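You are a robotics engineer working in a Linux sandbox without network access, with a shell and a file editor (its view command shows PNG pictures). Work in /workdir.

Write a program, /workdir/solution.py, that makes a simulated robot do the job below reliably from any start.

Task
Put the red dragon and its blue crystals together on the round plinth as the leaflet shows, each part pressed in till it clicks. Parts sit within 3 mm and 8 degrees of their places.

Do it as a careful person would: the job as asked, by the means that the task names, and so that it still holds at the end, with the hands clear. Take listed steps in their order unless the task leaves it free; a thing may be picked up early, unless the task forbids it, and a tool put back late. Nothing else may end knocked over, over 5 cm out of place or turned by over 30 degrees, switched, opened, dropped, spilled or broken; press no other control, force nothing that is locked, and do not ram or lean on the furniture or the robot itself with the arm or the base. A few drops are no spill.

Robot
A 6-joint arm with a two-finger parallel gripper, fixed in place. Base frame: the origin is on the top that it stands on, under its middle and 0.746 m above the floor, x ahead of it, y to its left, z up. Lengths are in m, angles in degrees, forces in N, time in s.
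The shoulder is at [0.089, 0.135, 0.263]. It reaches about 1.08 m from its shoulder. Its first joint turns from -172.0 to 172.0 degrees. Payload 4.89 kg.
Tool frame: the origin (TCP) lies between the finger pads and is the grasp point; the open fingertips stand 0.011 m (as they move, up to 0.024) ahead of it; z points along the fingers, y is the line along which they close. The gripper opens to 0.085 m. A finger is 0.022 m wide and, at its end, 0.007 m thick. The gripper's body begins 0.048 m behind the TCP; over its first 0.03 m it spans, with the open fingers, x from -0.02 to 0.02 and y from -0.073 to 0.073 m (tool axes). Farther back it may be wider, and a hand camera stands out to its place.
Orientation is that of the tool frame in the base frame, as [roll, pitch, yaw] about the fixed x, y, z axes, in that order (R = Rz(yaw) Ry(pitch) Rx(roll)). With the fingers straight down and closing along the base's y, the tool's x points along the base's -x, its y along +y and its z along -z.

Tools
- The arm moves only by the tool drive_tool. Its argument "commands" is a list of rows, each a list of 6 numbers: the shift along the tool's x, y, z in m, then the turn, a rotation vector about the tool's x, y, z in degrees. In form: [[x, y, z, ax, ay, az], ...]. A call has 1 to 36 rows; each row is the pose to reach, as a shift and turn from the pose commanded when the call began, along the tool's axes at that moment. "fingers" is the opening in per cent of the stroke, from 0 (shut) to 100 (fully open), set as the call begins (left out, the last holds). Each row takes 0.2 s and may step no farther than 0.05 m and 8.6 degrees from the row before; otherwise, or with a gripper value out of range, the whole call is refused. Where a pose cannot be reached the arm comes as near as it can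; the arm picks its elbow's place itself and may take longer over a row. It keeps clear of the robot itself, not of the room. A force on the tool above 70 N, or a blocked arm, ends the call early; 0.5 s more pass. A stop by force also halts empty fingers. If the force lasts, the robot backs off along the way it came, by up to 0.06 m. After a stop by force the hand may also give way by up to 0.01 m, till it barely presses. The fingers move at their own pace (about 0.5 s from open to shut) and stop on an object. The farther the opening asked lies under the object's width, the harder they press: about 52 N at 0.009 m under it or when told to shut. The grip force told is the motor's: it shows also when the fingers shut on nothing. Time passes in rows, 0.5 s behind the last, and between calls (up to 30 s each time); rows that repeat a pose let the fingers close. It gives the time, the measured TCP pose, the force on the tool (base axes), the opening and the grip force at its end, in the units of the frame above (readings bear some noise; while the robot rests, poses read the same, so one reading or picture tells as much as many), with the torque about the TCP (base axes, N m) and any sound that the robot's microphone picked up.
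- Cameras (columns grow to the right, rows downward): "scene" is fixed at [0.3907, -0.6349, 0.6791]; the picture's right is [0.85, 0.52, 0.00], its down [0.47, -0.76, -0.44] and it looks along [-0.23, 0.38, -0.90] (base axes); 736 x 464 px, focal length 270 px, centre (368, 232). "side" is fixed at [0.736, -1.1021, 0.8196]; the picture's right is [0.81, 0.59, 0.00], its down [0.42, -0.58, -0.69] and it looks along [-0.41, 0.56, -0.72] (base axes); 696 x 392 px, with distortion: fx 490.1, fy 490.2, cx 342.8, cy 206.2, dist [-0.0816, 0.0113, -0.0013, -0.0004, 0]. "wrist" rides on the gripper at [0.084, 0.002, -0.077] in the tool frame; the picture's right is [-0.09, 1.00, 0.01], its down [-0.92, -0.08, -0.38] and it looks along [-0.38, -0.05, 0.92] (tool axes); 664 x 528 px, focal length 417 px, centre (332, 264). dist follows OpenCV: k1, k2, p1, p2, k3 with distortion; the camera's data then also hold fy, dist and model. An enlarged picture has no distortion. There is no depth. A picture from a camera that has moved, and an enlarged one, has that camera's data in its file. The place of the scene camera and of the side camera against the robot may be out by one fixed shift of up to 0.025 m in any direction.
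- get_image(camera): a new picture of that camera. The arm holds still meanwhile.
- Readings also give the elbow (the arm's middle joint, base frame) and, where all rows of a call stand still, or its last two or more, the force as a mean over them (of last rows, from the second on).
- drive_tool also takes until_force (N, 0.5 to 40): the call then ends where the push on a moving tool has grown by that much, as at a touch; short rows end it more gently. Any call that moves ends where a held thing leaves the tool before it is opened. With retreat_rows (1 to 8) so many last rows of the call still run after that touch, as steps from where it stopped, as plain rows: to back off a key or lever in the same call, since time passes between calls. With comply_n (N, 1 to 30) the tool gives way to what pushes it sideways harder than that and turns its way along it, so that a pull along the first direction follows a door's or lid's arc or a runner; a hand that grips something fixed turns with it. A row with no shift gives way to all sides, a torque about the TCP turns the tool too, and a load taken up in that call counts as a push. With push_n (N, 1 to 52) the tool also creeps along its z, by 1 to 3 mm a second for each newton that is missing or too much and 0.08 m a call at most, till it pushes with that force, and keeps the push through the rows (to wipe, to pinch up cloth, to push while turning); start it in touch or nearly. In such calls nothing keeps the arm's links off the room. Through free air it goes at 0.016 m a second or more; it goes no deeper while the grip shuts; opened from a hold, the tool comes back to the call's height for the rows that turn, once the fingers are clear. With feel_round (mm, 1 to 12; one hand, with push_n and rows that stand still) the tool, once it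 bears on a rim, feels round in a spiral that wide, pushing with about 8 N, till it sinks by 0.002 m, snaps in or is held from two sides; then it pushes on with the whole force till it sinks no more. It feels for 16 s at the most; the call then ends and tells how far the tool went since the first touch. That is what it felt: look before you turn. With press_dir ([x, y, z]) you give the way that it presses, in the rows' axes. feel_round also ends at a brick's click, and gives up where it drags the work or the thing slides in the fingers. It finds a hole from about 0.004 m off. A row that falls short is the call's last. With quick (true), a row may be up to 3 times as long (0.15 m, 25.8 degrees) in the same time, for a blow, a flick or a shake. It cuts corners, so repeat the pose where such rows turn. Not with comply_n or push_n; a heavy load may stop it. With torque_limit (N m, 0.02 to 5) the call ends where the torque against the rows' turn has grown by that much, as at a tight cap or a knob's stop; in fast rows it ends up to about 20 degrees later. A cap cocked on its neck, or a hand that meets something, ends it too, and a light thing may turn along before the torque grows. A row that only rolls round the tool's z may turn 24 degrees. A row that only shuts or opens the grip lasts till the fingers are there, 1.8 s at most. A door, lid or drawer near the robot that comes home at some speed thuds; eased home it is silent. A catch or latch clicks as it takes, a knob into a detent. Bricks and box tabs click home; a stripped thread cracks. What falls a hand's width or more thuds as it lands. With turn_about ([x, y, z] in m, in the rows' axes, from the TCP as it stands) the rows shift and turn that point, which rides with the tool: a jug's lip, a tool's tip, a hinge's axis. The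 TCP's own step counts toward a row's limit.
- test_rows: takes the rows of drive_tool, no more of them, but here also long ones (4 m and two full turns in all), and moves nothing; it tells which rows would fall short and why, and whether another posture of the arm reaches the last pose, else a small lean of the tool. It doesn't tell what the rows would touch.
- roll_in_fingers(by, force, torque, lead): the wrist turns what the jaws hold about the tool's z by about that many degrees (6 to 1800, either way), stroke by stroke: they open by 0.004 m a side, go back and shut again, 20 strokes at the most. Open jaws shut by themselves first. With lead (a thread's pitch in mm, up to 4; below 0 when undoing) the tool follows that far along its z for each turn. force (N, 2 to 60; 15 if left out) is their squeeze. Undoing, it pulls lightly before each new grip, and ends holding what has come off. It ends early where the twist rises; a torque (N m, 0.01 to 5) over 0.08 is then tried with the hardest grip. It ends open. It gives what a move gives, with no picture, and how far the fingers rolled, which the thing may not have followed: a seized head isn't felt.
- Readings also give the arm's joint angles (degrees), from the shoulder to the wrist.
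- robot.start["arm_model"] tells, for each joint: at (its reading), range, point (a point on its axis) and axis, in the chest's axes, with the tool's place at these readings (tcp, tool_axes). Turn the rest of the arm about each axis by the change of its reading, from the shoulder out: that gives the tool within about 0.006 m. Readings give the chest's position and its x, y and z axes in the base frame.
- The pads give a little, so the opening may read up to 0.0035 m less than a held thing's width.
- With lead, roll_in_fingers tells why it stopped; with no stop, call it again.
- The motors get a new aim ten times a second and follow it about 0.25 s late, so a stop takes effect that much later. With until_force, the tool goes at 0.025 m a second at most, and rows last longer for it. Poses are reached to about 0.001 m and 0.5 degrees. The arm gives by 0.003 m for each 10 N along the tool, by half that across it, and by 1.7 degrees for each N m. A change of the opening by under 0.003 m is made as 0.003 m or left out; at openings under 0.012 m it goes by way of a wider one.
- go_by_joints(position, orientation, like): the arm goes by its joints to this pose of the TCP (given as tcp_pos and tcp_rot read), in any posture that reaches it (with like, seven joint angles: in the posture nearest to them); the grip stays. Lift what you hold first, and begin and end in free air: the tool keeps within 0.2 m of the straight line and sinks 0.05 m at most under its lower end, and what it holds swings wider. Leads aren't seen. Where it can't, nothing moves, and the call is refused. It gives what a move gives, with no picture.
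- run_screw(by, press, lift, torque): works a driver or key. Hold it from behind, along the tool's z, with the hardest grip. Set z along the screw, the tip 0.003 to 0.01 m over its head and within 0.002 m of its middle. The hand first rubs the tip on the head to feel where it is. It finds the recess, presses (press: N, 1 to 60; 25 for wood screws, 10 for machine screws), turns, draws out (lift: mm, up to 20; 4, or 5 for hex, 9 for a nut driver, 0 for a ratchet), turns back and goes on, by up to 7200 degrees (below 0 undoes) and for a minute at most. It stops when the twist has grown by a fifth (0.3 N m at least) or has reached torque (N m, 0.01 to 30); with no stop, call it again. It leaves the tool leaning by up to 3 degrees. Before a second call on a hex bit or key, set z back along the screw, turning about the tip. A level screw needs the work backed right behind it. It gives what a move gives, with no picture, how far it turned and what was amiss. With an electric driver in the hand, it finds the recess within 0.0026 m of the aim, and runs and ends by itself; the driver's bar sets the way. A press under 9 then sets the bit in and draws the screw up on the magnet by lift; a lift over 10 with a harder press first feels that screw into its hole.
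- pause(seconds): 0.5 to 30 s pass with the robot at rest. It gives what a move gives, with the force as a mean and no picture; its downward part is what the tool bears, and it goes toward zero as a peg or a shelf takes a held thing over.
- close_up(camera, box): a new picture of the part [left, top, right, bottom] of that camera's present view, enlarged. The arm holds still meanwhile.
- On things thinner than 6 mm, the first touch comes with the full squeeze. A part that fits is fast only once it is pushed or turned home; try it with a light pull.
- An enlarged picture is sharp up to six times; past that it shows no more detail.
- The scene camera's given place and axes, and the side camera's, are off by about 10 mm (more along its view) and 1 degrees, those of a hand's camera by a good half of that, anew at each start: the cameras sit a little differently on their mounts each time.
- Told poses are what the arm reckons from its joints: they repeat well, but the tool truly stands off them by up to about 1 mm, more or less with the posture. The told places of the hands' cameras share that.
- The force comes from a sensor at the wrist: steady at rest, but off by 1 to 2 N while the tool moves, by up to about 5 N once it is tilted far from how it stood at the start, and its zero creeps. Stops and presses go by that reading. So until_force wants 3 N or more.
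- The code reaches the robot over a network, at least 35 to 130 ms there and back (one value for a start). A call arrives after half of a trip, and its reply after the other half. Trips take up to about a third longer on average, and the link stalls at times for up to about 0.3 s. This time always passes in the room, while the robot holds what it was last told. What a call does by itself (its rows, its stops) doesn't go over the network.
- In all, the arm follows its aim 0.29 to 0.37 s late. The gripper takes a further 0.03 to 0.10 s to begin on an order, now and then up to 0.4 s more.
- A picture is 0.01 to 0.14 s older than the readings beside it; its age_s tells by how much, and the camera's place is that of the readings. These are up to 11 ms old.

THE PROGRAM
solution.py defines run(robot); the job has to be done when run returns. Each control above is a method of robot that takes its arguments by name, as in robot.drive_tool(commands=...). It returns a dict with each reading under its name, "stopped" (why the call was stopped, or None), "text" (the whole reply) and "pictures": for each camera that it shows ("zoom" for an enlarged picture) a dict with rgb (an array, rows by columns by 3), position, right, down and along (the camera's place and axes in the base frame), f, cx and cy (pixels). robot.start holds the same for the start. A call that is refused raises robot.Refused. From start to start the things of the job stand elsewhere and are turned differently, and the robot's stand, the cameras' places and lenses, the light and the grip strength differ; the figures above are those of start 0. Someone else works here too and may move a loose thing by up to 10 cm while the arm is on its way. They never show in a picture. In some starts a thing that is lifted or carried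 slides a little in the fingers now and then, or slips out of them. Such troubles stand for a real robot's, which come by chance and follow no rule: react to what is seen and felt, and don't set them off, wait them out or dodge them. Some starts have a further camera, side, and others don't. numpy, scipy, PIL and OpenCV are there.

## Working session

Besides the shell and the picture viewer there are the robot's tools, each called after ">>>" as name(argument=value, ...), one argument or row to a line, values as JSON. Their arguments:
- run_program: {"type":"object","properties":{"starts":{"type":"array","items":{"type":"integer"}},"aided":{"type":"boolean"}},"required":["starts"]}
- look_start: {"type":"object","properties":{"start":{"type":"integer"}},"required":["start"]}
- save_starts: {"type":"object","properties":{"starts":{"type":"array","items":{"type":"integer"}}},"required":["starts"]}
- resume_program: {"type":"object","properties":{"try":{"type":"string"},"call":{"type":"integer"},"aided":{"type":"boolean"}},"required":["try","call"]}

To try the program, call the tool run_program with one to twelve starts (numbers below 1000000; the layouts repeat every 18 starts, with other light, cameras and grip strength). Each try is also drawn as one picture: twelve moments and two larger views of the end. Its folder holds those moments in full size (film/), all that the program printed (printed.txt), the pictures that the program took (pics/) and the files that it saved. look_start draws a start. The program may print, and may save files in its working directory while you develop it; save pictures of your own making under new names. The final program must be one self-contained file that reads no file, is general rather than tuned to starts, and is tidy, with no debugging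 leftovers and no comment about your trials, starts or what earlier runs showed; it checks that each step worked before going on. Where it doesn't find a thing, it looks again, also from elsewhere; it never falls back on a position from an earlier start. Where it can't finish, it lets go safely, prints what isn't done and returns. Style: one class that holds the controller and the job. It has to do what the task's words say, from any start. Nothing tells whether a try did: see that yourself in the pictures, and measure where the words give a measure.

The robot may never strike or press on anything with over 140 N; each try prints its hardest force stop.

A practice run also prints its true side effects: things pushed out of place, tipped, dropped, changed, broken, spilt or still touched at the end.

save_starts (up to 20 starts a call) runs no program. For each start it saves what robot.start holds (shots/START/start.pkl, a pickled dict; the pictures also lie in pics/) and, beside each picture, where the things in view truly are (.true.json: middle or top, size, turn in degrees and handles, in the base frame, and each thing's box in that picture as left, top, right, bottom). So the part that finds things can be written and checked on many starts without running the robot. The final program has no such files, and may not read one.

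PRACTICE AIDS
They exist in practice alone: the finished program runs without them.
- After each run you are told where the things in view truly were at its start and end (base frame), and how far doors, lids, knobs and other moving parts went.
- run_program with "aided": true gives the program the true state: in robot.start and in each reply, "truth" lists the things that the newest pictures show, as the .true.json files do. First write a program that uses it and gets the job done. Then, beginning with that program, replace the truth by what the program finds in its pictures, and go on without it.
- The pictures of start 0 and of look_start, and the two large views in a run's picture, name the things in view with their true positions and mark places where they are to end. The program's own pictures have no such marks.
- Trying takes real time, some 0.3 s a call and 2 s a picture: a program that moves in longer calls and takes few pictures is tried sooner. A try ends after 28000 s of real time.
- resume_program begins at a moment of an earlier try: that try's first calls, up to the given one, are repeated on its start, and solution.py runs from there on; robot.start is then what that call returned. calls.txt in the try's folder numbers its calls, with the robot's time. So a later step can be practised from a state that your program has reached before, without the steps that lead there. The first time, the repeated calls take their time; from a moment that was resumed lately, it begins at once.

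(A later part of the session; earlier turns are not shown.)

```bash
cd /workdir && ls && wc -l src/*.py && cat src/z_job.py
```

```text
__pycache__
dev
mont.py
pics
runs
shots
solution.py
src
start0
v
    83 src/a_geometry.py
   128 src/b_shapes.py
   111 src/c_mesh.py
   116 src/d_edges.py
   113 src/e_search.py
    63 src/f_calibrate.py
    84 src/g_arm.py
   167 src/h_room.py
   134 src/i_grasp.py
   105 src/j_survey.py
   784 src/z_job.py
  1888 total
# ---------------------------------------------------------------- the controller and the job

SURE = 0.56
PRESS = 55


class Setback(Exception):
    """A step went wrong; a new look and a new try may mend it."""


class DragonBuilder:
    """Finds the kit with the hand camera, then mounts the parts in the leaflet's order."""

    def __init__(self, robot):
        self.robot = robot
        self.held, self.clicks = None, 0
        self.read(robot.start)
        self.lens = view_of(robot.start["pictures"]["wrist"])
        self.camera = inverse(self.tool) @ self.lens.told
        self.camera_error, self.white = np.zeros(6), np.ones(3, np.float32)
        self.scale, self.sizes, self.table = 1.0, {"stand": 1.0}, 0.0
        self.poses, self.last_seen, self.on_table = {"stand": np.eye(4)}, {}, []
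        self.mounted, self.pressed = [], []
        self.failures = {name: [] for name in SEATS}

    # ------------------------------------------------------------ moving

    def read(self, reply):
        self.tool = pose(Rotation.from_euler("xyz", reply["tcp_rot"], degrees=True).as_matrix(), reply["tcp_pos"])
        self.gap = round(float(np.clip(reply["finger_gap"], 0, OPEN)), 4)
        self.force, self.touched = np.array(reply["wrist_force"]), bool(reply.get("stopped"))
        sounds = " ".join(line for line in reply["text"].split("\n") if "heard" in line)
        self.clicks += sounds.count("snap") - sounds.count("pop")
        if self.held and (self.gap < 1.2 * MM or reply["gripper_force"] < 3):
            name = self.held.name
            self.last_seen[name], self.held = np.r_[self.tool[:2, 3], self.table], None
            raise Setback(f"the {name} slipped out of the fingers")

    def drive(self, poses, gap=None, **options):
        """Drive through tool poses; tells whether the arm went all the way."""
        if gap is not None:
            options["fingers"] = float(np.clip(100 * gap / OPEN, 0, 100))
        for k in range(0, len(poses), 20):
            steps = [inverse(self.tool) @ T for T in poses[k:k + 20]]
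            reply = self.robot.drive_tool(commands=[np.r_[T[:3, 3], turn_of(T)].tolist() for T in steps], **options)
            self.note(reply, options)  #DEV
            self.read(reply)
            if self.touched or "out of reach" in reply["text"]:
                return False
        return True

    def glide(self, T, step=0.015, **options):
        return self.drive(straight(self.tool, T, step), **options)

    def set_fingers(self, gap):
        self.drive([self.tool] * 3, gap)

    def model(self, name):
        return model_of(name, self.sizes.get(name, self.scale))

    def racks(self):
        return [rack for rack in RACKS if rack in self.poses]

    def missing(self):
        return [name for name in SEATS if name not in self.poses and not (self.held and self.held.name == name)]

    def room(self, without=()):
        """All that the arm has to keep clear of.

        Unseen things may reach up to floor, and a held part is carried behind edge, over the table."""
        things = tuple((name, self.sizes.get(name, self.scale), tuple(T.ravel())) for name, T in self.poses.items()
                       if name not in without)
        room = Record(cloud=cloud_around(things), table=self.table - MM, floor=0.3, wall=shift([0, 9, 0]), edge=-9)
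        if "leaflet" in self.poses:
            room.floor = 0.14 if set(WINGS) & set(self.missing()) else 0.06
            room.wall = self.poses["leaflet"] @ shift([0, 0.12, 0])
        for rack in self.racks():
            room.wall[:3, :3] = self.poses[rack][:3, :3]
            room.edge = self.poses[rack][:3, 3] @ room.wall[:3, 1] - 0.24 if self.held else room.edge
        return room

    def load(self, *gaps):
        """Balls that fill the hand, as it is and at further openings, and what it holds."""
        balls = [hand_balls(gap) for gap in {round(gap, 3) for gap in (self.gap,) + gaps}]
        if self.held:
            points = moved(inverse(self.held.grip), thinned(self.model(self.held.name).skin, 7 * MM))
            balls.append(np.c_[points, np.full(len(points), 3 * MM)])
        return np.concatenate(balls)

    def travel(self, goal, gap=None, gentle=0.0):
        """Go to a pose round everything known, by feel for a last gentle stretch; tells whether there was a way."""
        sweeps = route(self.room(), self.tool, goal, self.load(gap or self.gap))
        if sweeps is None:
            self.log("no route", joints_at(self.tool).round(), joints_at(goal).round())  #DEV
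            return False
        for T in sweeps:
            rows = T[:0:-3][::-1]
            far = np.flatnonzero(length((rows - goal)[:, :3, 3]) >= gentle).max(initial=-1) + 1
            if not (self.drive(rows[:far], gap) and self.drive(rows[far:], gap, until_force=10)):
                touched = self.touched
                self.glide(T[max(0, length((T - self.tool).reshape(-1, 16)).argmin() - 3)])
                if touched:
                    raise Setback("the hand met something on its way")
                return False
        return self.glide(goal)

    # ------------------------------------------------------------ looking

    def look(self, centre=None, radius=None):
        """A picture from the hand camera, enlarged around a place if one is given."""
        if centre is None:
            view = view_of(self.robot.get_image(camera="wrist")["pictures"]["wrist"])
        else:
            seen, size = moved(inverse(self.tool @ self.camera), centre), np.array(self.lens.rgb.shape[1::-1])
            half = size * np.clip(radius * self.lens.f / max(seen[2], 0.03) / size[1], 1 / 12, 1 / 2)
            middle = np.clip(to_pixels(self.lens, seen), half, size - half)
            box = np.round(np.r_[middle - half, middle + half]).astype(int).tolist()
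            view = view_of(self.robot.close_up(camera="wrist", box=box)["pictures"]["zoom"])
        view.tool, view.gap = view.told @ inverse(self.camera), self.gap
        self.keep(view)  #DEV
        view.rgb *= self.white
        view.pose = nudged(view.told, self.camera_error)
        return self.covered([view], self.poses)[0]

    def covered(self, views, sought=()):
        """Mark in views what the hand and the known things hide, but for the things sought."""
        for view in views:
            things = {name: T for name, T in self.poses.items() if name != "stand"}
            if self.held:
                things[self.held.name] = view.tool @ inverse(self.held.grip)
            names = [name for name in things if name not in sought]
            mesh = joined([hand_mesh(view.gap, slice(5))] + [self.model(name).mesh for name in names],
                          [view.tool] + [things[name] for name in names])
            shown, near = render(view, mesh, np.eye(4))
            view.cover = cv2.dilate(near.astype(np.float32), np.ones((3, 3)))
            view.colours = np.where(shown >= 0, mesh.colours[mesh.patches[shown]], NOTHING)
        return views

    def aimed_at(self, centre, roll, lean, distance, aside=(0, 0)):
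        """The tool pose from which the camera has a place in view, in its middle or aside of that."""
        yaw = heading(centre - SHOULDER) + 166 - roll
        T = turn(UP * yaw) @ turn([lean[1], lean[0], 0]) @ turn([180, 0, 0])
        return shift(centre - moved(T @ self.camera, distance * np.r_[aside, 1])) @ T

    def roomy(self, T):
        room = self.room()
        return T[clearance(room, T, self.load(OPEN), 0.03, room.floor) > 0.018]

    def look_round(self, centre, radius, distance=0.24, sought=()):
        """Visit poses that show a place from ever new sides, with nothing in between, and a wing not edge on."""
        T = np.array([self.aimed_at(centre, roll, (forward, sideways), far) for roll in range(-160, 161, 20)
                      for forward in (-25, 0, 20) for sideways in (-20, 0, 20) for far in (distance, distance + 0.1)])
        T = self.roomy(T)
        sights, tree = (T @ self.camera)[:, :3, 3] - centre, self.room(sought).cloud.tree
        lines = centre + unit(sights)[:, None, None] * np.arange(0.01, 0.2, 0.006)[:, None, None] \
            + directions(12) * radius * 0.5
        hidden = (tree.query(lines, distance_upper_bound=4 * MM)[0] < 1).any(1).mean(1)
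        costs = 6 * hidden + 10 * length(sights) + (angle(sights, UP) / 45) ** 2
        if len(sought) == 1 and sought[0] in WINGS:
            costs += 2 * np.exp(-(unit(sights) @ self.poses[sought[0]][:3, 1] / 0.4) ** 2)
        while np.isfinite(costs).any():
            best = np.argmin(costs + length(joints_at(T) - joints_at(self.tool)) / 150)
            costs[best] = np.inf
            if self.travel(T[best]):
                costs += np.maximum(55 - angle(sights, sights[best]), 0) / 8
                yield

    def views_of(self, centre, radius, count, sought=()):
        return [self.look(centre, radius) for _ in islice(self.look_round(centre, radius, sought=sought), count)]

    def look_from_high(self, centre, roll):
        """A wide picture from above everything on the table, or None where the arm can't get."""
        T = level([centre[0], centre[1], 0.36], heading(centre - SHOULDER) + 166 - roll) @ turn([180, 0, 0])
        return self.look() if joint_room(joints_at(T)) > 0 and self.travel(T, OPEN) else None

    # ------------------------------------------------------------ finding the kit

    def slide_to(self, place):
        poses = straight(self.tool, pose(self.tool[:3, :3], place), 0.03)
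        self.drive(list(takewhile(lambda T: joint_room(joints_at(T)) > -3, poses)))

    def get_over_plinth(self):
        """Rise, swing clear of the stand's pole and go over the plinth; yields the rough places where it may be."""
        spots = [spot_plinth(view_of(picture), np.array([0.35, 0, 0.015]), 0.95)
                 for picture in self.robot.start["pictures"].values()]
        places = [spot.place for spot in sorted(spots, key=lambda spot: -spot.score) if spot.score > 0.12]
        places += [moved(turn(UP * yaw, SHOULDER), [0.62, 0, 0.015]) for yaw in (0, -35, 35, -70, 70)]
        self.slide_to(np.maximum(self.tool[:3, 3], [-9, -9, 0.36]))
        pan = joints_at(self.tool)[0]
        if not -100 < pan < 80:
            self.drive([turn(UP * k, SHOULDER) @ self.tool for k in np.linspace(0, np.clip(pan, -100, 80) - pan, 30)])
        self.slide_to(np.r_[self.tool[:2, 3], 0.36])
        self.slide_to(np.r_[places[0][:2], 0.36])
        for place in places:
            view = self.look_from_high(place, 45 * np.sign(joints_at(self.tool)[5]))
            if view:
                spot = spot_plinth(view, place, 0.5)
                self.log("plinth spot", place, spot.place, spot.score)  #DEV
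                if spot.score > 0.1:
                    yield spot.place

    def survey(self):
        """Find the leaflet and the plinth, calibrate the hand camera on the plinth, and find every part."""
        for centre in self.get_over_plinth():
            self.poses = {"stand": np.eye(4)}
            way = np.sign(joints_at(self.tool)[5])
            wide = list(filter(None, (self.look_from_high(centre, way * roll) for roll in (135, 45, -45, -135))))
            if len(wide) < 2:
                continue
            self.balance(wide, wide, centre)
            if self.find_leaflet(wide, centre * [1, 1, 0], 5) and self.calibrate(centre, wide):
                self.find_leaflet(self.covered(wide, ["leaflet"]), self.poses["plinth"][:3, 3], 0.5)
                self.find_missing(wide)
                return True
        raise Setback("the plinth and the leaflet weren't found")

    def balance(self, views, others, centre):
        """Make the stone of the plinth grey, in the other views and from now on."""
        stone = centre + directions(300)[None] * [0.045, 0.045, 0]
        colour = np.median(np.concatenate([sample(view.rgb, project(view, stone))[0] for view in views]), 0) + 1
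        self.white = self.white * colour.mean() / colour
        for view in others:
            view.rgb *= colour.mean() / colour

    def find_leaflet(self, views, plinth, doubt):
        for view in views:
            view.doubt = doubt
        fit = fit_leaflet(views, mesh_of(SOLIDS["leaflet"]), plinth)
        self.log("leaflet", fit.share, fit.pose[:3, 3], fit.size)  #DEV
        if fit.share > 0.4:
            self.poses["leaflet"], self.sizes["leaflet"] = fit.pose, fit.size
        return fit.share > 0.4

    def calibrate(self, centre, wide):
        """Look at the plinth from many sides: that gives the camera's true seat, the plinth and the kit's size."""
        shots = ((-140, 0, 0.3, (0, 0)), (-100, 0, 0.3, (0.42, 0)), (-60, 25, 0.3, (0, -0.3)),
                 (-20, -10, 0.3, (-0.42, 0)), (20, 15, 0.33, (0, 0)), (60, -20, 0.28, (0.42, -0.2)),
                 (100, 5, 0.3, (-0.42, -0.2)), (140, -10, 0.27, (0, 0)))
        for _ in range(2):
            views = []
            for roll, lean, distance, aside in shots[::-1 if joints_at(self.tool)[5] > 0 else 1]:
                T = self.roomy(np.array([self.aimed_at(centre, roll, (lean + (12 - lean) * k, 0), distance + 0.1 * k,
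                                                       np.multiply(aside, 1 - k * k)) for k in np.linspace(0, 1, 9)]))
                if len(T) and self.travel(T[0]):
                    views.append(self.look(centre, 0.115))
            if len(views) < 4:
                return False
            self.camera_error, points = camera_error(views, centre)
            for view in views + wide:
                view.pose = nudged(view.told, self.camera_error)
            top = np.median(np.r_[points[length(points - centre) < 0.06, 2], 0.022])
            fit = fit_plinth(views[3:] + views[:3], mesh_of(SOLIDS["plinth"]), np.r_[centre[:2], top - 0.0255],
                             (0.93, 1.0), 4)
            self.log("plinth", len(views), fit.share, fit.pose[:3, 3], fit.size, top, self.camera_error)  #DEV
            if fit.share > 0.62:
                self.poses["plinth"], self.scale, self.table = fit.pose, fit.size, fit.pose[2, 3]
                self.balance(views, wide, centre)
                return True
            centre = spot_plinth(self.look(), centre, 0.3).place
        return False

    def find_missing(self, views, near=None):
        """Look at every coloured lump that isn't accounted for, in ever more of the table, till no part is missing."""
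        middle = moved(self.poses["leaflet"], [0, -0.33, 0])
        places = [moved(self.poses["leaflet"], [x, y, 0]) for y, row in ((-0.33, (-0.25, 0.25, 0, -0.5, 0.5)),
                                                                         (-0.05, (-0.4, 0.4))) for x in row]
< truncated lines 290-531 >
...t a part from close by, close in on it and grip it."""
        shape, T, grasp = shape_of(name, self.scale), self.poses[name], self.reach_for(name, grasps)
        self.log("grasp", grasps_of(name, self.scale).hold[grasp.number], "z", grasp.pose[:3, 2].round(2), "tilt", angle(self.tool[:3, 2], -UP).round())  #DEV
        view = self.look(moved(T, shape.middle), shape.radius + 0.005)
        fit = refine(self.covered([view], [name]), shape, T, doubt=(0.7, 0.7, 0.5, 0.7, 0.7, 0.7))
        self.log("pregrasp", fit.share, ((fit.pose - T)[:3, 3] / MM).round(1))  #DEV
        if 0 < fit.share < 0.42:
            raise Setback(f"the {name} isn't where it was")
        T = fit.pose @ grasp.pose
        if self.glide(T, 0.004, until_force=6) or apart(self.tool, T)[0] < 2.5 * MM:
            self.set_fingers(0)
            self.log("gripped", self.gap / MM, grasp.width / MM, self.force)  #DEV
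            if self.gap > max(1.5 * MM, 0.75 * grasp.width - 4 * MM):
                self.held = Record(name=name, grip=inverse(fit.pose) @ self.tool, grasp=grasp)
                del self.poses[name]
                return
            self.set_fingers(grasp.width + PLAY)
        self.glide(T @ shift(-STAND_OFF * UP))
        raise Setback(f"the fingers didn't get hold of the {name}")

    def held_pose(self):
        return self.tool @ inverse(self.held.grip)

    def pinch(self):
        """Where the fingers squeeze the held part, in its axes."""
        return moved(self.held.grip, UP * (fingertip(self.gap) - 8 * MM))

    def check_held(self):
        """See how the part sits in the fingers; a big change has to fit clearly better. Returns the view."""
        name, T = self.held.name, self.held_pose()
        shape = shape_of(name, self.scale)
        pinned = Record(mesh=shape.mesh, middle=self.pinch())
        views = self.covered([self.look(moved(T, shape.middle), shape.radius + 0.012)], [name])
        fit = Record(share=-1)
        for degrees in np.r_[[0 * UP], 2 * np.eye(3), -2 * np.eye(3), 4 * directions(8)]:
            if fit.share < 0.86:
                other = refine(views, pinned, T @ turn(degrees, pinned.middle), (2, 2, 1.2, 0.8, 0.5), [0.7] * 3 + [3] * 3)
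                fit = other if other.share > fit.share + 0.06 else fit
        if fit.share < 0.72:
            turns = Rotation.from_matrix(T[:3, :3]) * Rotation.from_rotvec(
                np.random.default_rng(5).normal(size=(300, 3)) * 0.25)
            others = [refine(views, pinned, T, (8, 6, 4, 3, 2, 1.2, 0.8, 0.5), [slid] * 3 + [6] * 3) for slid in (0.7, 4)]
            for other in others + [search(views, shape, moved(T, shape.heart), 0.002, turns=turns, count=4)]:
                fit = other if other.share > max(fit.share + 0.1, 0.55) else fit
        E = inverse(T) @ fit.pose  #DEV
        self.log("in hand", fit.share, (E[:3, 3] / MM).round(1), turn_of(E).round(1), "gap", self.gap / MM)  #DEV
        if fit.share > 0.45:
            self.held.grip = inverse(fit.pose) @ self.tool
        return views[0]

    def lift(self):
        """Raise the held part a little, the way that is most clear.

        Held near its middle, it gets a light grip, since a hard one flings a part that slips."""
        if self.gap > 7.5 * MM and length(self.pinch() - shape_of(self.held.name, self.scale).heart) < 0.027:
            self.set_fingers(self.gap - 3.5 * MM)
        ways = np.r_[[UP], directions(60)[:14]]
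        room, load = self.room(), self.load()
        clear = sum(clearance(room, np.array([shift(way * far) @ self.tool for way in ways]), load, 6 * MM)
                    for far in (0.008, 0.016, 0.025))
        upright = self.held_pose()[2, 2] > 0.98
        self.glide(shift(0.025 * ways[0 if upright else np.argmax(clear + 0.01 * ways[:, 2])]) @ self.tool, 0.005)

    def carry(self, places):
        """Take the held part to just over the best place that it can be put in with this grip."""
        room, held = self.room(), self.held
        best_fee = min(place.fee for place in places if place.goal)
        costs = np.array([place.fee - best_fee if place.goal and held.grasp.final else place.left for place in places])
        costs = costs.clip(0, 60) + [5 * place.misses + hold_costs(
            room, shift(2 * MM * UP) @ place.pose, held.grip[None], np.array([held.grasp.width]), True)[0] for place in places]
        for k in np.argsort(costs)[:8]:
            over = shift(UP * (places[k].depth + 0.012)) @ places[k].pose
            if costs[k] < np.inf and self.travel(over @ held.grip, gentle=0.03):
                self.log("carried to", places[k].on, costs[k], "up", places[k].pose[2, :3].round(2), "tilt", angle(self.tool[:3, 2], -UP).round())  #DEV
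                return places[k]
        raise Setback(f"there is no place for the {held.name} in this grip")

    def aim(self, place, view):
        """Correct a place by what the view from just over it shows."""
        T, mouth = self.poses[place.on], place.pose[:3, 3]
        if place.on == "plinth":
            names, shape = ["plinth"] + self.mounted, self.dragon(mouth)
        else:
            names, shape = [place.on], Record(mesh=self.model(place.on).mesh, middle=moved(inverse(T), mouth))
        fit = refine(self.covered([view], names), shape, T, doubt=(0.8, 0.8, 0.4, 0.05, 0.05, 0.3))
        self.log("aim", fit.share, ((moved(fit.pose, shape.middle) - mouth) / MM).round(1), turn_of(inverse(T) @ fit.pose)[2])  #DEV
        if fit.share > 0.4:
            place.pose = fit.pose @ inverse(T) @ place.pose
        elif place.on == "plinth" and fit.share:
            self.find_plinth_again()
            return np.less(apart(T, self.poses["plinth"]), (2 * MM, 1)).all()
        return True

    def all_clicked(self):
        return self.clicks > len(self.mounted)

    def press(self, place, force, rest):
        """Press the held part down till it clicks or bears the force, then ease off; tells whether it went in.

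        On the rim of a hole it slides round in a spiral, turning to and fro. It gives way before it levers anything loose."""
        k = np.linspace(0, 1, 121)
        twist = {"body": 0.8, "crystal": 3}.get(self.held.name, 7) * k * np.sin(21 * k)
        spiral = np.c_[2.6 * k ** 0.5 * np.cos(41 * k ** 0.5), 2.6 * k ** 0.5 * np.sin(41 * k ** 0.5), 0 * k, twist]
        rim, borne = place.depth / MM - 1.8, 0
        for _ in range(80):
            push, (*aside, height) = self.force - rest, (self.held_pose() - place.pose)[:3, 3] / MM
            inside = not place.depth or height < 0.47 * place.depth / MM
            rim = max(rim, height) if push[2] > 2.5 else rim
            wanted = force if inside else min(force, 4.5 + 3 * max(rim - height, 0))
            bears, high = push[2] > 0.75 * wanted, place.depth and height > 2.5
            self.log("   press", len(spiral), (moved(inverse(place.pose), self.held_pose()[:3, 3]) / MM).round(1), (push @ place.pose[:3, :3]).round(1))  #DEV
            borne += inside and bears
            if borne > (10 if high else 2) or self.all_clicked() or max(-height, length(aside)) > 4 or len(spiral) < 4:
                break
            sideways = unit(push[:2] + 1e-6) * np.clip((length(push[:2]) - 3 * bool(bears and high)) / 6, 0, 0.8)
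            steps = np.r_[sideways, np.clip((push[2] - wanted) / 5, -1.5, 1), 0][None]
            if bears and high:
                steps, spiral = steps + (spiral[1:4] - spiral[0]) * [1, 1, 1, height > rim - 1.5], spiral[3:]
            self.drive([shift(step[:3] * MM) @ turn(step[3] * UP, self.held_pose()[:3, 3]) @ self.tool for step in steps])
        for _ in range(6):
            push = self.force - rest
            if length(push) < 3.5:
                break
            self.drive([shift(np.clip(push / [8, 8, 5], -6, 6) * MM) @ self.tool])
        if borne and force == PRESS:
            self.pressed.append(self.held.name)
        return inside

    def lower(self, place):
        """Set the held part down or into its hole; tells whether it is there."""
        T, home = place.pose @ self.held.grip, place.on == "plinth" and self.held.grasp.final
        for rise in (6 * MM, 3 * MM):
            self.glide(shift(UP * (place.depth + rise)) @ T)
        rest = self.force
        self.glide(shift(-2 * MM * UP) @ T, 0.001, until_force=3.5)
        inside = self.press(place, PRESS if home else 9 if place.depth else 3, rest)
        if self.all_clicked() or not (inside and place.depth):
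            return inside
        self.check_held()
        error = inverse(place.pose) @ self.held_pose()
        self.log("in hole", (error[:3, 3] / MM).round(1), turn_of(error).round(1))  #DEV
        return length(error[:2, 3]) < 3 * MM and error[2, 3] < 0.55 * place.depth and angle(error[:3, 2], UP) < 12

    def put(self, places):
        """Put the held part in the best of its places, and tell which that was."""
        self.lift()
        for _ in range(7):
            self.check_held()
            place, grip = self.carry(places), self.held.grip
            self.set_fingers(0)
            view = self.check_held()
            if place.on != "table" and not self.aim(place, view):
                places = self.places_for(self.held.name, self.room())
            elif np.less(apart(grip, self.held.grip), (3 * MM, 4)).all():
                if self.lower(place):
                    return place
                place.misses += 1
            self.lift()
        raise Setback(f"the {self.held.name} didn't go into its hole")

    def release(self):
        held, T = self.held, self.held_pose()
        self.poses[held.name], self.held = T, None
        self.set_fingers(max(self.gap, held.grasp.width) + PLAY)
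        self.glide(self.tool @ shift(-STAND_OFF * UP), 0.008)

    def put_back(self, T):
        """Set the held part down where it lay or, if there is no way there, on what is below."""
        with suppress(Setback):
            self.travel(shift(0.02 * UP) @ T @ self.held.grip, gentle=0.03)
        if self.held:
            self.glide(shift(-0.3 * UP) @ self.tool, 0.003, until_force=4)
            self.release()

    def transfer(self, name, grasps, places):
        """Take a part one step on its way; the hand ends empty."""
        start, seated = self.poses[name], self.in_seat(name, (3 if name in self.pressed else 8) * MM)
        self.pick(name, grasps)
        try:
            if seated and self.held.grasp.final:
                self.press(places[0], PRESS, self.force)
            elif self.put(places).on != "table":
                self.failures[name].pop()
            self.release()
        finally:
            if self.held:
                self.put_back(start)

    # ------------------------------------------------------------ the job

    def check_plinth(self, views, place):
        """Note how the plinth stands after a part was pushed into it."""
        fit = refine(self.covered(views, ["plinth"] + self.mounted), self.dragon(place), self.poses["plinth"],
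                     (6, 4, 3, 2, 1.2, 0.8, 0.5), (3, 3, 0.2, 0.02, 0.02, 2))
        self.log("plinth after", fit.share, ((fit.pose - self.poses["plinth"])[:3, 3] / MM).round(1))  #DEV
        if fit.share > 0.5:
            self.set_plinth(fit.pose)
        else:
            self.find_plinth_again()

    def press_others_again(self):
        """Press the mounted parts once more, till the one that has popped loose clicks."""
        for name in self.mounted:
            grasps, places = self.plan(name)
            firm = [grasp for grasp in grasps if grasp.final]
            if firm and not self.all_clicked():
                with suppress(Setback):
                    self.transfer(name, firm, places)

    def cost_after(self, name, mounted):
        """What it would cost to bring a part home once some others are mounted."""
        poses = self.poses
        self.poses = poses | {other: self.seat_of(other) for other in mounted}
        grasps, self.poses = self.plan(name)[0], poses
        return grasps[0].cost if grasps else 99

    def keep_in_reach(self, name):
        """Move a part away from the plinth if the growing dragon would bar the way to it."""
        centre = self.poses["plinth"][:3, 3]
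        if name in self.poses and length(self.poses[name][:3, 3] - centre) < 0.25:
            later = self.cost_after(name, takewhile(name.__ne__, SEATS))
            if later > 30 and later > self.cost_after(name, ["crystal", "body"]) + 8 and self.locate(name):
                self.transfer(name, *self.plan(name, keep_out=np.r_[centre, 0.14][None]))

    def advance(self, name):
        """Look how a part lies and take it one step on; tells whether it has clicked and sits in its place."""
        if name in self.poses and not self.all_clicked():
            self.check_around(self.poses[name][:3, 3], name)
        views = self.locate(name)
        if not views:
            raise Setback(f"the {name} wasn't found")
        if self.all_clicked() or apart(self.poses[name], self.seat_of(name))[0] < 0.015:
            self.check_plinth(views, self.poses[name][:3, 3])
            E = inverse(self.seat_of(name)) @ self.poses[name]  #DEV
            self.log("SEATED", name, self.clicks, (E[:3, 3] / MM).round(1), turn_of(E).round(1))  #DEV
        if self.in_seat(name, 3 * MM) and (self.all_clicked() or self.pressed.count(name) > 1):
            if not self.all_clicked():
                self.press_others_again()
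            self.mounted.append(name)
            self.clicks = len(self.mounted)
            self.set_plinth(self.poses["plinth"])
            return True
        self.clicks = min(self.clicks, len(self.mounted))
        self.transfer(*self.next_move(name))
        return False

    def keep_trying(self, tries, step, *things):
        """Repeat a step till it succeeds, or fails again and again in the same way."""
        troubles = ["a part didn't click home"]
        while tries and troubles[-6:].count(troubles[-1]) < 6:
            tries -= 1
            try:
                if step(*things):
                    return
            except (Setback, self.robot.Refused) as setback:
                self.log("SETBACK", setback)  #DEV
                troubles.append(str(setback))
        raise Setback(troubles[-1])

    def run(self):
        try:
            self.keep_trying(3, self.survey)
            for name in SEATS:
                self.checkpoint(name)  #DEV
                self.keep_trying(16, self.advance, name)
                for later in ("neck", "head") if name == "body" else ():
                    with suppress(Setback):
                        self.keep_in_reach(later)
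            print("The dragon and its crystals are mounted.")
        except Setback as trouble:
            print(f"Stopped: {trouble}. Not mounted: {', '.join(name for name in SEATS if name not in self.mounted)}.")
        with suppress(Setback):
            self.travel(shift(0.08 * UP) @ self.tool)


def run(robot):
    DragonBuilder(robot).run()
```

```bash
cd /workdir && cat src/i_grasp.py && cat dev/core.py && cat dev/lg.sh && cat dev/sol_dev.py
```

```text
# ---------------------------------------------------------------- grasps and regrasps

OPEN = 0.085
PLAY = 8 * MM
STAND_OFF = 0.035


def round_holds(a, b, width, cost, firm=False, sides=range(0, 180, 20)):
    """Holds from many sides on the middle of a round limb that runs from a to b."""
    along = unit(np.subtract(b, a))
    across = unit([1, 0, 0] - along * along[0])
    return [(np.add(a, b) / 2, moved(turn(along * k), across), width, cost, firm) for k in sides]


# Where a part can be held: middle, closing line, width (mm), cost, and whether the hold can press it home.
PEG_HOLDS = [((0, 0, -7), axis, 7.5, 3, False) for axis in ((1, 0, 0), (0, 1, 0))]
HOLDS = {
    "crystal": [((0, 0, z), axis, 21, cost, True) for axis in ((1, 0, 0), (0, 1, 0)) for z, cost in ((11, 0), (16.5, 0.7))]
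               + round_holds((0, 0, 37), (0, 0, 45), 10.5, 3) + [((0, 0, 25), (0, 0, 1), 50, 5, False)],
    "body": [((0, -2.1, 63), (1, 0, 0), 46.5, 0, True)] + [hold for x in BOTH for hold in (
        ((16 * x, -2.1, 67), (0, 1, 0), 16, 1, False), ((17 * x, -2.1, 35.7), (0, 0, 1), 71.4, 1, False),
        ((24 * x, 39, 4.7), (0, 0, 1), 9.5, 4, False))],
    "tail": round_holds((0, 0, 2), (0, 1, 12), 20.5, 0, True, (0, -40, -20, 20, 40))
            + round_holds((1, 21, 23.3), (3.5, 35.6, 23.1), 15.4, 0.5, sides=(*range(-90, 61, 15), 84))
            + round_holds((3, 35.6, 23), (9, 49.1, 23.4), 13.4, 3)
            + round_holds((22.5, 63, 29.5), (36, 67.5, 45), 10, 5.5, sides=(-40, -20, 0))
            + round_holds((9.2, 49.7, 23), (21.4, 62.4, 29.2), 11.4, 12) + PEG_HOLDS,
    "neck": [((0, -8.3, 38), (1, 0, 0), 19.5, 0, True), ((0, -8.3, 38), (0, 1, 0), 19.5, 0.5, True),
             ((0, -4, 21), (1, 0, 0), 21.3, 0.5, True), ((0, -4.6, 23), (0, 1, 0.3), 20.3, 1, True),
             ((0, -2, 18), (0, 0, 1), 56.7, 3, False)]
            + round_holds((0, -3, 18), (0, -6, 28), 21, 4) + PEG_HOLDS,
    "head": [((0, -3.5, 14), (1, 0, 0), 25, 0, True), ((0, -18, 14), (0, 1, -0.1), 58.3, 2, False)]
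            + round_holds((0, -22, 16), (0, -40, 14.2), 14, 2) + PEG_HOLDS
            + [hold for x in BOTH for hold in round_holds((8.5 * x, 8, 25), (10.4 * x, 16, 32.7), 5.2, 4)],
}
for wing, x in zip(WINGS, (-1, 1)):
    HOLDS[wing] = [((4.5 * x, 0.8, 39), (0, 1, 0), 13, 0, True), ((10 * x, 0, 62), (0, 1, 0), 12.3, 2, False),
                   ((0, 0, 3), (1, 0, 0), 16, 2, False)] + PEG_HOLDS
    HOLDS[wing] += round_holds((2.8 * x, 0.7, 28), (6.4 * x, 0.8, 48), 13, 2)

# Which way is up, in a part's axes, when it rests on a table.
RESTS = {
    "crystal": [(0, 0, 1), (1, 0, 0), (-1, 0, 0), (0, 1, 0), (0, -1, 0)],
    "body": [(0, 0, 1), (0.99, 0, -0.15), (-0.99, 0, -0.15)],
    "tail": [(0.96, -0.26, 0.1), (0.77, -0.1, -0.62)],
    "neck": [(0.99, -0.08, -0.09), (-0.99, -0.08, -0.09), (0, -0.96, -0.29)],
    "head": [(0.94, 0.19, 0.27), (-0.94, 0.19, 0.27), (0.97, 0.18, -0.15), (-0.97, 0.18, -0.15)],
    **{wing: [(0.08 * x, -1, -0.04), (-0.16 * x, 0.99, 0)] for wing, x in zip(WINGS, (-1, 1))},
}


@cache
def bulk_of(name, scale):
    """Points on a part, without its small trimmings."""
    solids = [solid for solid in filled(SOLIDS[name])
              if solid[1] != YELLOW and not (solid[1] == IVORY and len(solid[3]) == 2)]
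    return surface(mesh_of(solids, scale), 1.5 * MM)


@cache
def grasps_of(name, scale):
    """Every way to hold a part: the tool's pose in the part's axes, the width, the cost and the hold's number."""
    cloud, found = cloud_of(bulk_of(name, scale), 1.5 * MM), []
    on_pad = [(depth, 0) for depth in (2, 3.2, 4.4, 5.5, 6.8, 9, 13)] + [
        (depth, aside * side) for depth, aside in ((2, 8), (3, 4), (5, 6), (7, 4), (10, 7)) for side in BOTH]
    roll, depth, aside = np.array([(np.radians(roll), *place) for roll in range(0, 360, 15) for place in on_pad]).T
    for number, (middle, axis, width, cost, firm) in enumerate(HOLDS[name]):
        y, width = unit(axis), width * scale * MM
        down = unit(np.cross(y, np.cross(y, [1e-3, 0, 1])))
        z = np.outer(np.cos(roll), down) + np.outer(np.sin(roll), np.cross(y, down))
        T = np.tile(np.eye(4), (len(z), 1, 1))
        T[:, :3, :3] = np.stack([np.cross(y, z), y + 0 * z, z], -1)
        T[:, :3, 3] = (np.multiply(middle, scale) + T[:, :3, 0] * aside[:, None] + z * depth[:, None]) * MM
        T[:, :3, 3] -= z * fingertip(width)
        keep = np.arange(len(T))
        for play, back, least in ((0, 0, -1.6), (PLAY, 0, -0.3), (PLAY, 0.01, 1), (PLAY, 0.025, 1)):
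            balls = carried(T[keep] @ shift(-back * UP), hand_balls(width + play))
            keep = keep[distance_to(cloud, balls, 2 * MM) > least * MM]
        cost = cost + 9 * np.exp(-(np.minimum(depth, 11 - abs(aside)) / 4.7) ** 2) + 0.04 * abs(aside)
        found += [(T[k] * [side, side, 1, 1], width, cost[k], firm, number) for k in keep for side in BOTH]
    return Record(**dict(zip(("pose", "width", "cost", "firm", "hold"), map(np.array, zip(*found)))))


def hold_costs(room, place, grips, widths, thorough):
    """How awkward it is to hold a part at a place in each way; only thorough costs regard what stands around."""
    T = place @ grips
    slack = joint_room(joints_at(T))
    cost = np.where(slack > 1, (angle(T[:, :3, 2], -UP) / 60) ** 3 + 2 * np.exp(-abs(slack) / 8), np.inf)
    cost[T[:, 2, 2] > 0.1] = np.inf
    for width in np.unique(widths):
        some = np.flatnonzero((widths == width) & (cost < np.inf))
        balls = hand_balls(width + PLAY) + [0, 0, fingertip(width) - fingertip(width + PLAY), 0]
        clear = (T[some, 2, :3] @ balls[:, :3].T - balls[:, 3]).min(1) + T[some, 2, 3] - room.table
        for rise, back in ((0, 0), (0, STAND_OFF), (0.025, 0), (0, 0.015), (0.012, 0)) if thorough else ():
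            free = clear > MM
            beside = shift(rise * UP) @ T[some[free]] @ shift(-back * UP)
            clear[free] = np.minimum(clear[free], clearance(room, beside, balls, 8 * MM))
        cost[some] += np.where(clear > MM, 2 * np.exp((1 - np.clip(clear / MM, 1, 8)) / 2), np.inf)
    return cost


def plan_moves(room, grasps, start, places, fit_to_end, doubts):
    """Find the cheapest chain of grasps and places that takes a part from its start to a place that is a goal.

    Returns each first grasp's total cost, and notes at each place the cost that is left from there."""
    first = hold_costs(room, start, grasps.pose, grasps.width, True) + grasps.cost + doubts
    goals, fees = np.flatnonzero([place.goal for place in places]), np.array([place.fee for place in places])
    if np.isinf(first).all() or not len(goals):
        return first + np.inf
    costs = np.array([hold_costs(room, place.pose, grasps.pose, grasps.width, False) for place in places], np.float32)
    checked = set()
    while True:
        ending = costs[goals] + fees[goals, None]
        holding, target = np.where(fit_to_end, ending.min(0), np.inf), goals[ending.argmin(0)]
        done = np.ones(len(target), bool)
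        for _ in range(5):
            taking = costs + (holding + grasps.cost + doubts + 3).astype(np.float32)
            left = taking.min(1) + fees
            putting = costs + left[:, None].astype(np.float32)
            better = putting.min(0) < holding
            holding, target = np.minimum(holding, putting.min(0)), np.where(better, putting.argmin(0), target)
            done &= ~better
        chain = [(first + holding).argmin()]
        while len(chain) < 6 and not done[chain[-1]]:
            chain.append(taking[target[chain[-1]]].argmin())
        unchecked = set(target[chain]) - checked
        if not unchecked or np.isinf(first + holding).all():
            plan_moves.chain, plan_moves.checked = target[chain], len(checked)  #DEV
            for place, cost in zip(places, left):
                place.left = cost
            return first + holding
        for k in unchecked:
            costs[k] = hold_costs(room, places[k].pose, grasps.pose, grasps.width, True)
        checked |= unchecked
import os; os.environ["OMP_NUM_THREADS"]=os.environ["OPENBLAS_NUM_THREADS"]="1"
import glob,sys,pickle,time,os
for _f in sorted(glob.glob('/workdir/src/[a-z]_*.py')): exec(compile(open(_f).read(),_f,'exec'))
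np.set_printoptions(precision=4,suppress=True,linewidth=200)
def mkview(p,fix=np.eye(4)):
    U,_,V=np.linalg.svd(np.stack([p['right'],p['down'],p['along']],1))
    told=pose(U@V,p['position'])
    return Record(doubt=0.3,rgb=p['rgb'].astype(np.float32),told=told,pose=told@fix,f=p['f'],centre=np.array([p['cx'],p['cy']])-0.5,cover=np.zeros(p['rgb'].shape[:2],np.float32),on_red=np.zeros(p['rgb'].shape[:2],bool),tag=p.get('tag'),tool=p.get('tool'),gap=p.get('gap'),camera=p.get('camera'))
def overlay(view,items,up=1,crop=None):
    im=cv2.resize(view.rgb.clip(0,255).astype(np.uint8),None,fx=up,fy=up,interpolation=cv2.INTER_CUBIC)
    allp=[]
    for mesh,T in items:
        e=visible_edges(view,mesh,T,5000); u=(project(view,moved(T,e.points))+0.5)*up-0.5; allp.append(u)
        u=np.round(u).astype(int); im[u[:,1].clip(0,im.shape[0]-1),u[:,0].clip(0,im.shape[1]-1)]=(0,255,255)
    if crop:
        u=np.concatenate(allp) if sum(map(len,allp)) else np.array([[0,0],im.shape[1::-1]]); c=(u.min(0)+u.max(0))/2; h=(u.max(0)-u.min(0)).max()/2*1.15+5
        M=np.array([[crop/2/h,0,crop/2-c[0]*crop/2/h],[0,crop/2/h,crop/2-c[1]*crop/2/h]])
        im=cv2.warpAffine(cv2.resize(view.rgb.clip(0,255).astype(np.uint8),None,fx=up,fy=up),M,(crop,crop),flags=cv2.INTER_CUBIC)
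        u=np.round(u@M[:,:2].T+M[:,2]).astype(int).clip(0,crop-1); im[u[:,1],u[:,0]]=(0,255,255)
    return im
sys.path.insert(0,'/workdir')
from mont import mont
def loadpic(f):
    import json
    from PIL import Image
    j=json.load(open(f[:-4]+'.json')); j['rgb']=np.array(Image.open(f).convert('RGB')); return j
#!/bin/bash
# compact log: press lines are summarised
python3 - "$@" <<'PY'
import sys,re,numpy as np
pat=sys.argv[2] if len(sys.argv)>2 else '.'
P=[]
def flush():
    global P
    if P:
        a=np.array([[float(x) for x in re.findall(r'-?\d+\.?\d*',l.split('press')[1])] for l in P])
        l=f"    press n{len(a)} strokes {int(121-a[-1,0])//3} h {a[0,3]}->{a[-1,3]} xy {a[-1,1:3]} maxlat {np.hypot(a[:,4],a[:,5]).max():.1f} maxz {a[:,6].max()}"
        if re.search(pat,l): print(l)
    P=[]
for l in open(f'/workdir/runs/{sys.argv[1]}/log.txt'):
    if '] press ' in l: P.append(l); continue
    if 'heard' not in l: flush()
    if re.search(pat,l): print(l.rstrip()[:170])
flush()
PY
import sys,resource; sys.path.insert(0,'/workdir/dev')
from devjob import *
def run(robot):
    sys.stdout,out=open('log.txt','w'),sys.stdout
    try: Dbg(Count(robot)).run()
    except Exception: traceback.print_exc(file=sys.stdout)
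    sys.stdout.flush(); sys.stdout=out; L=open('log.txt').readlines()
    print(L[-1][:150].strip(),'| setbacks',sum('SETBACK' in l for l in L),'MB',resource.getrusage(0).ru_maxrss//1000,'cpu',round(time.process_time()))
```

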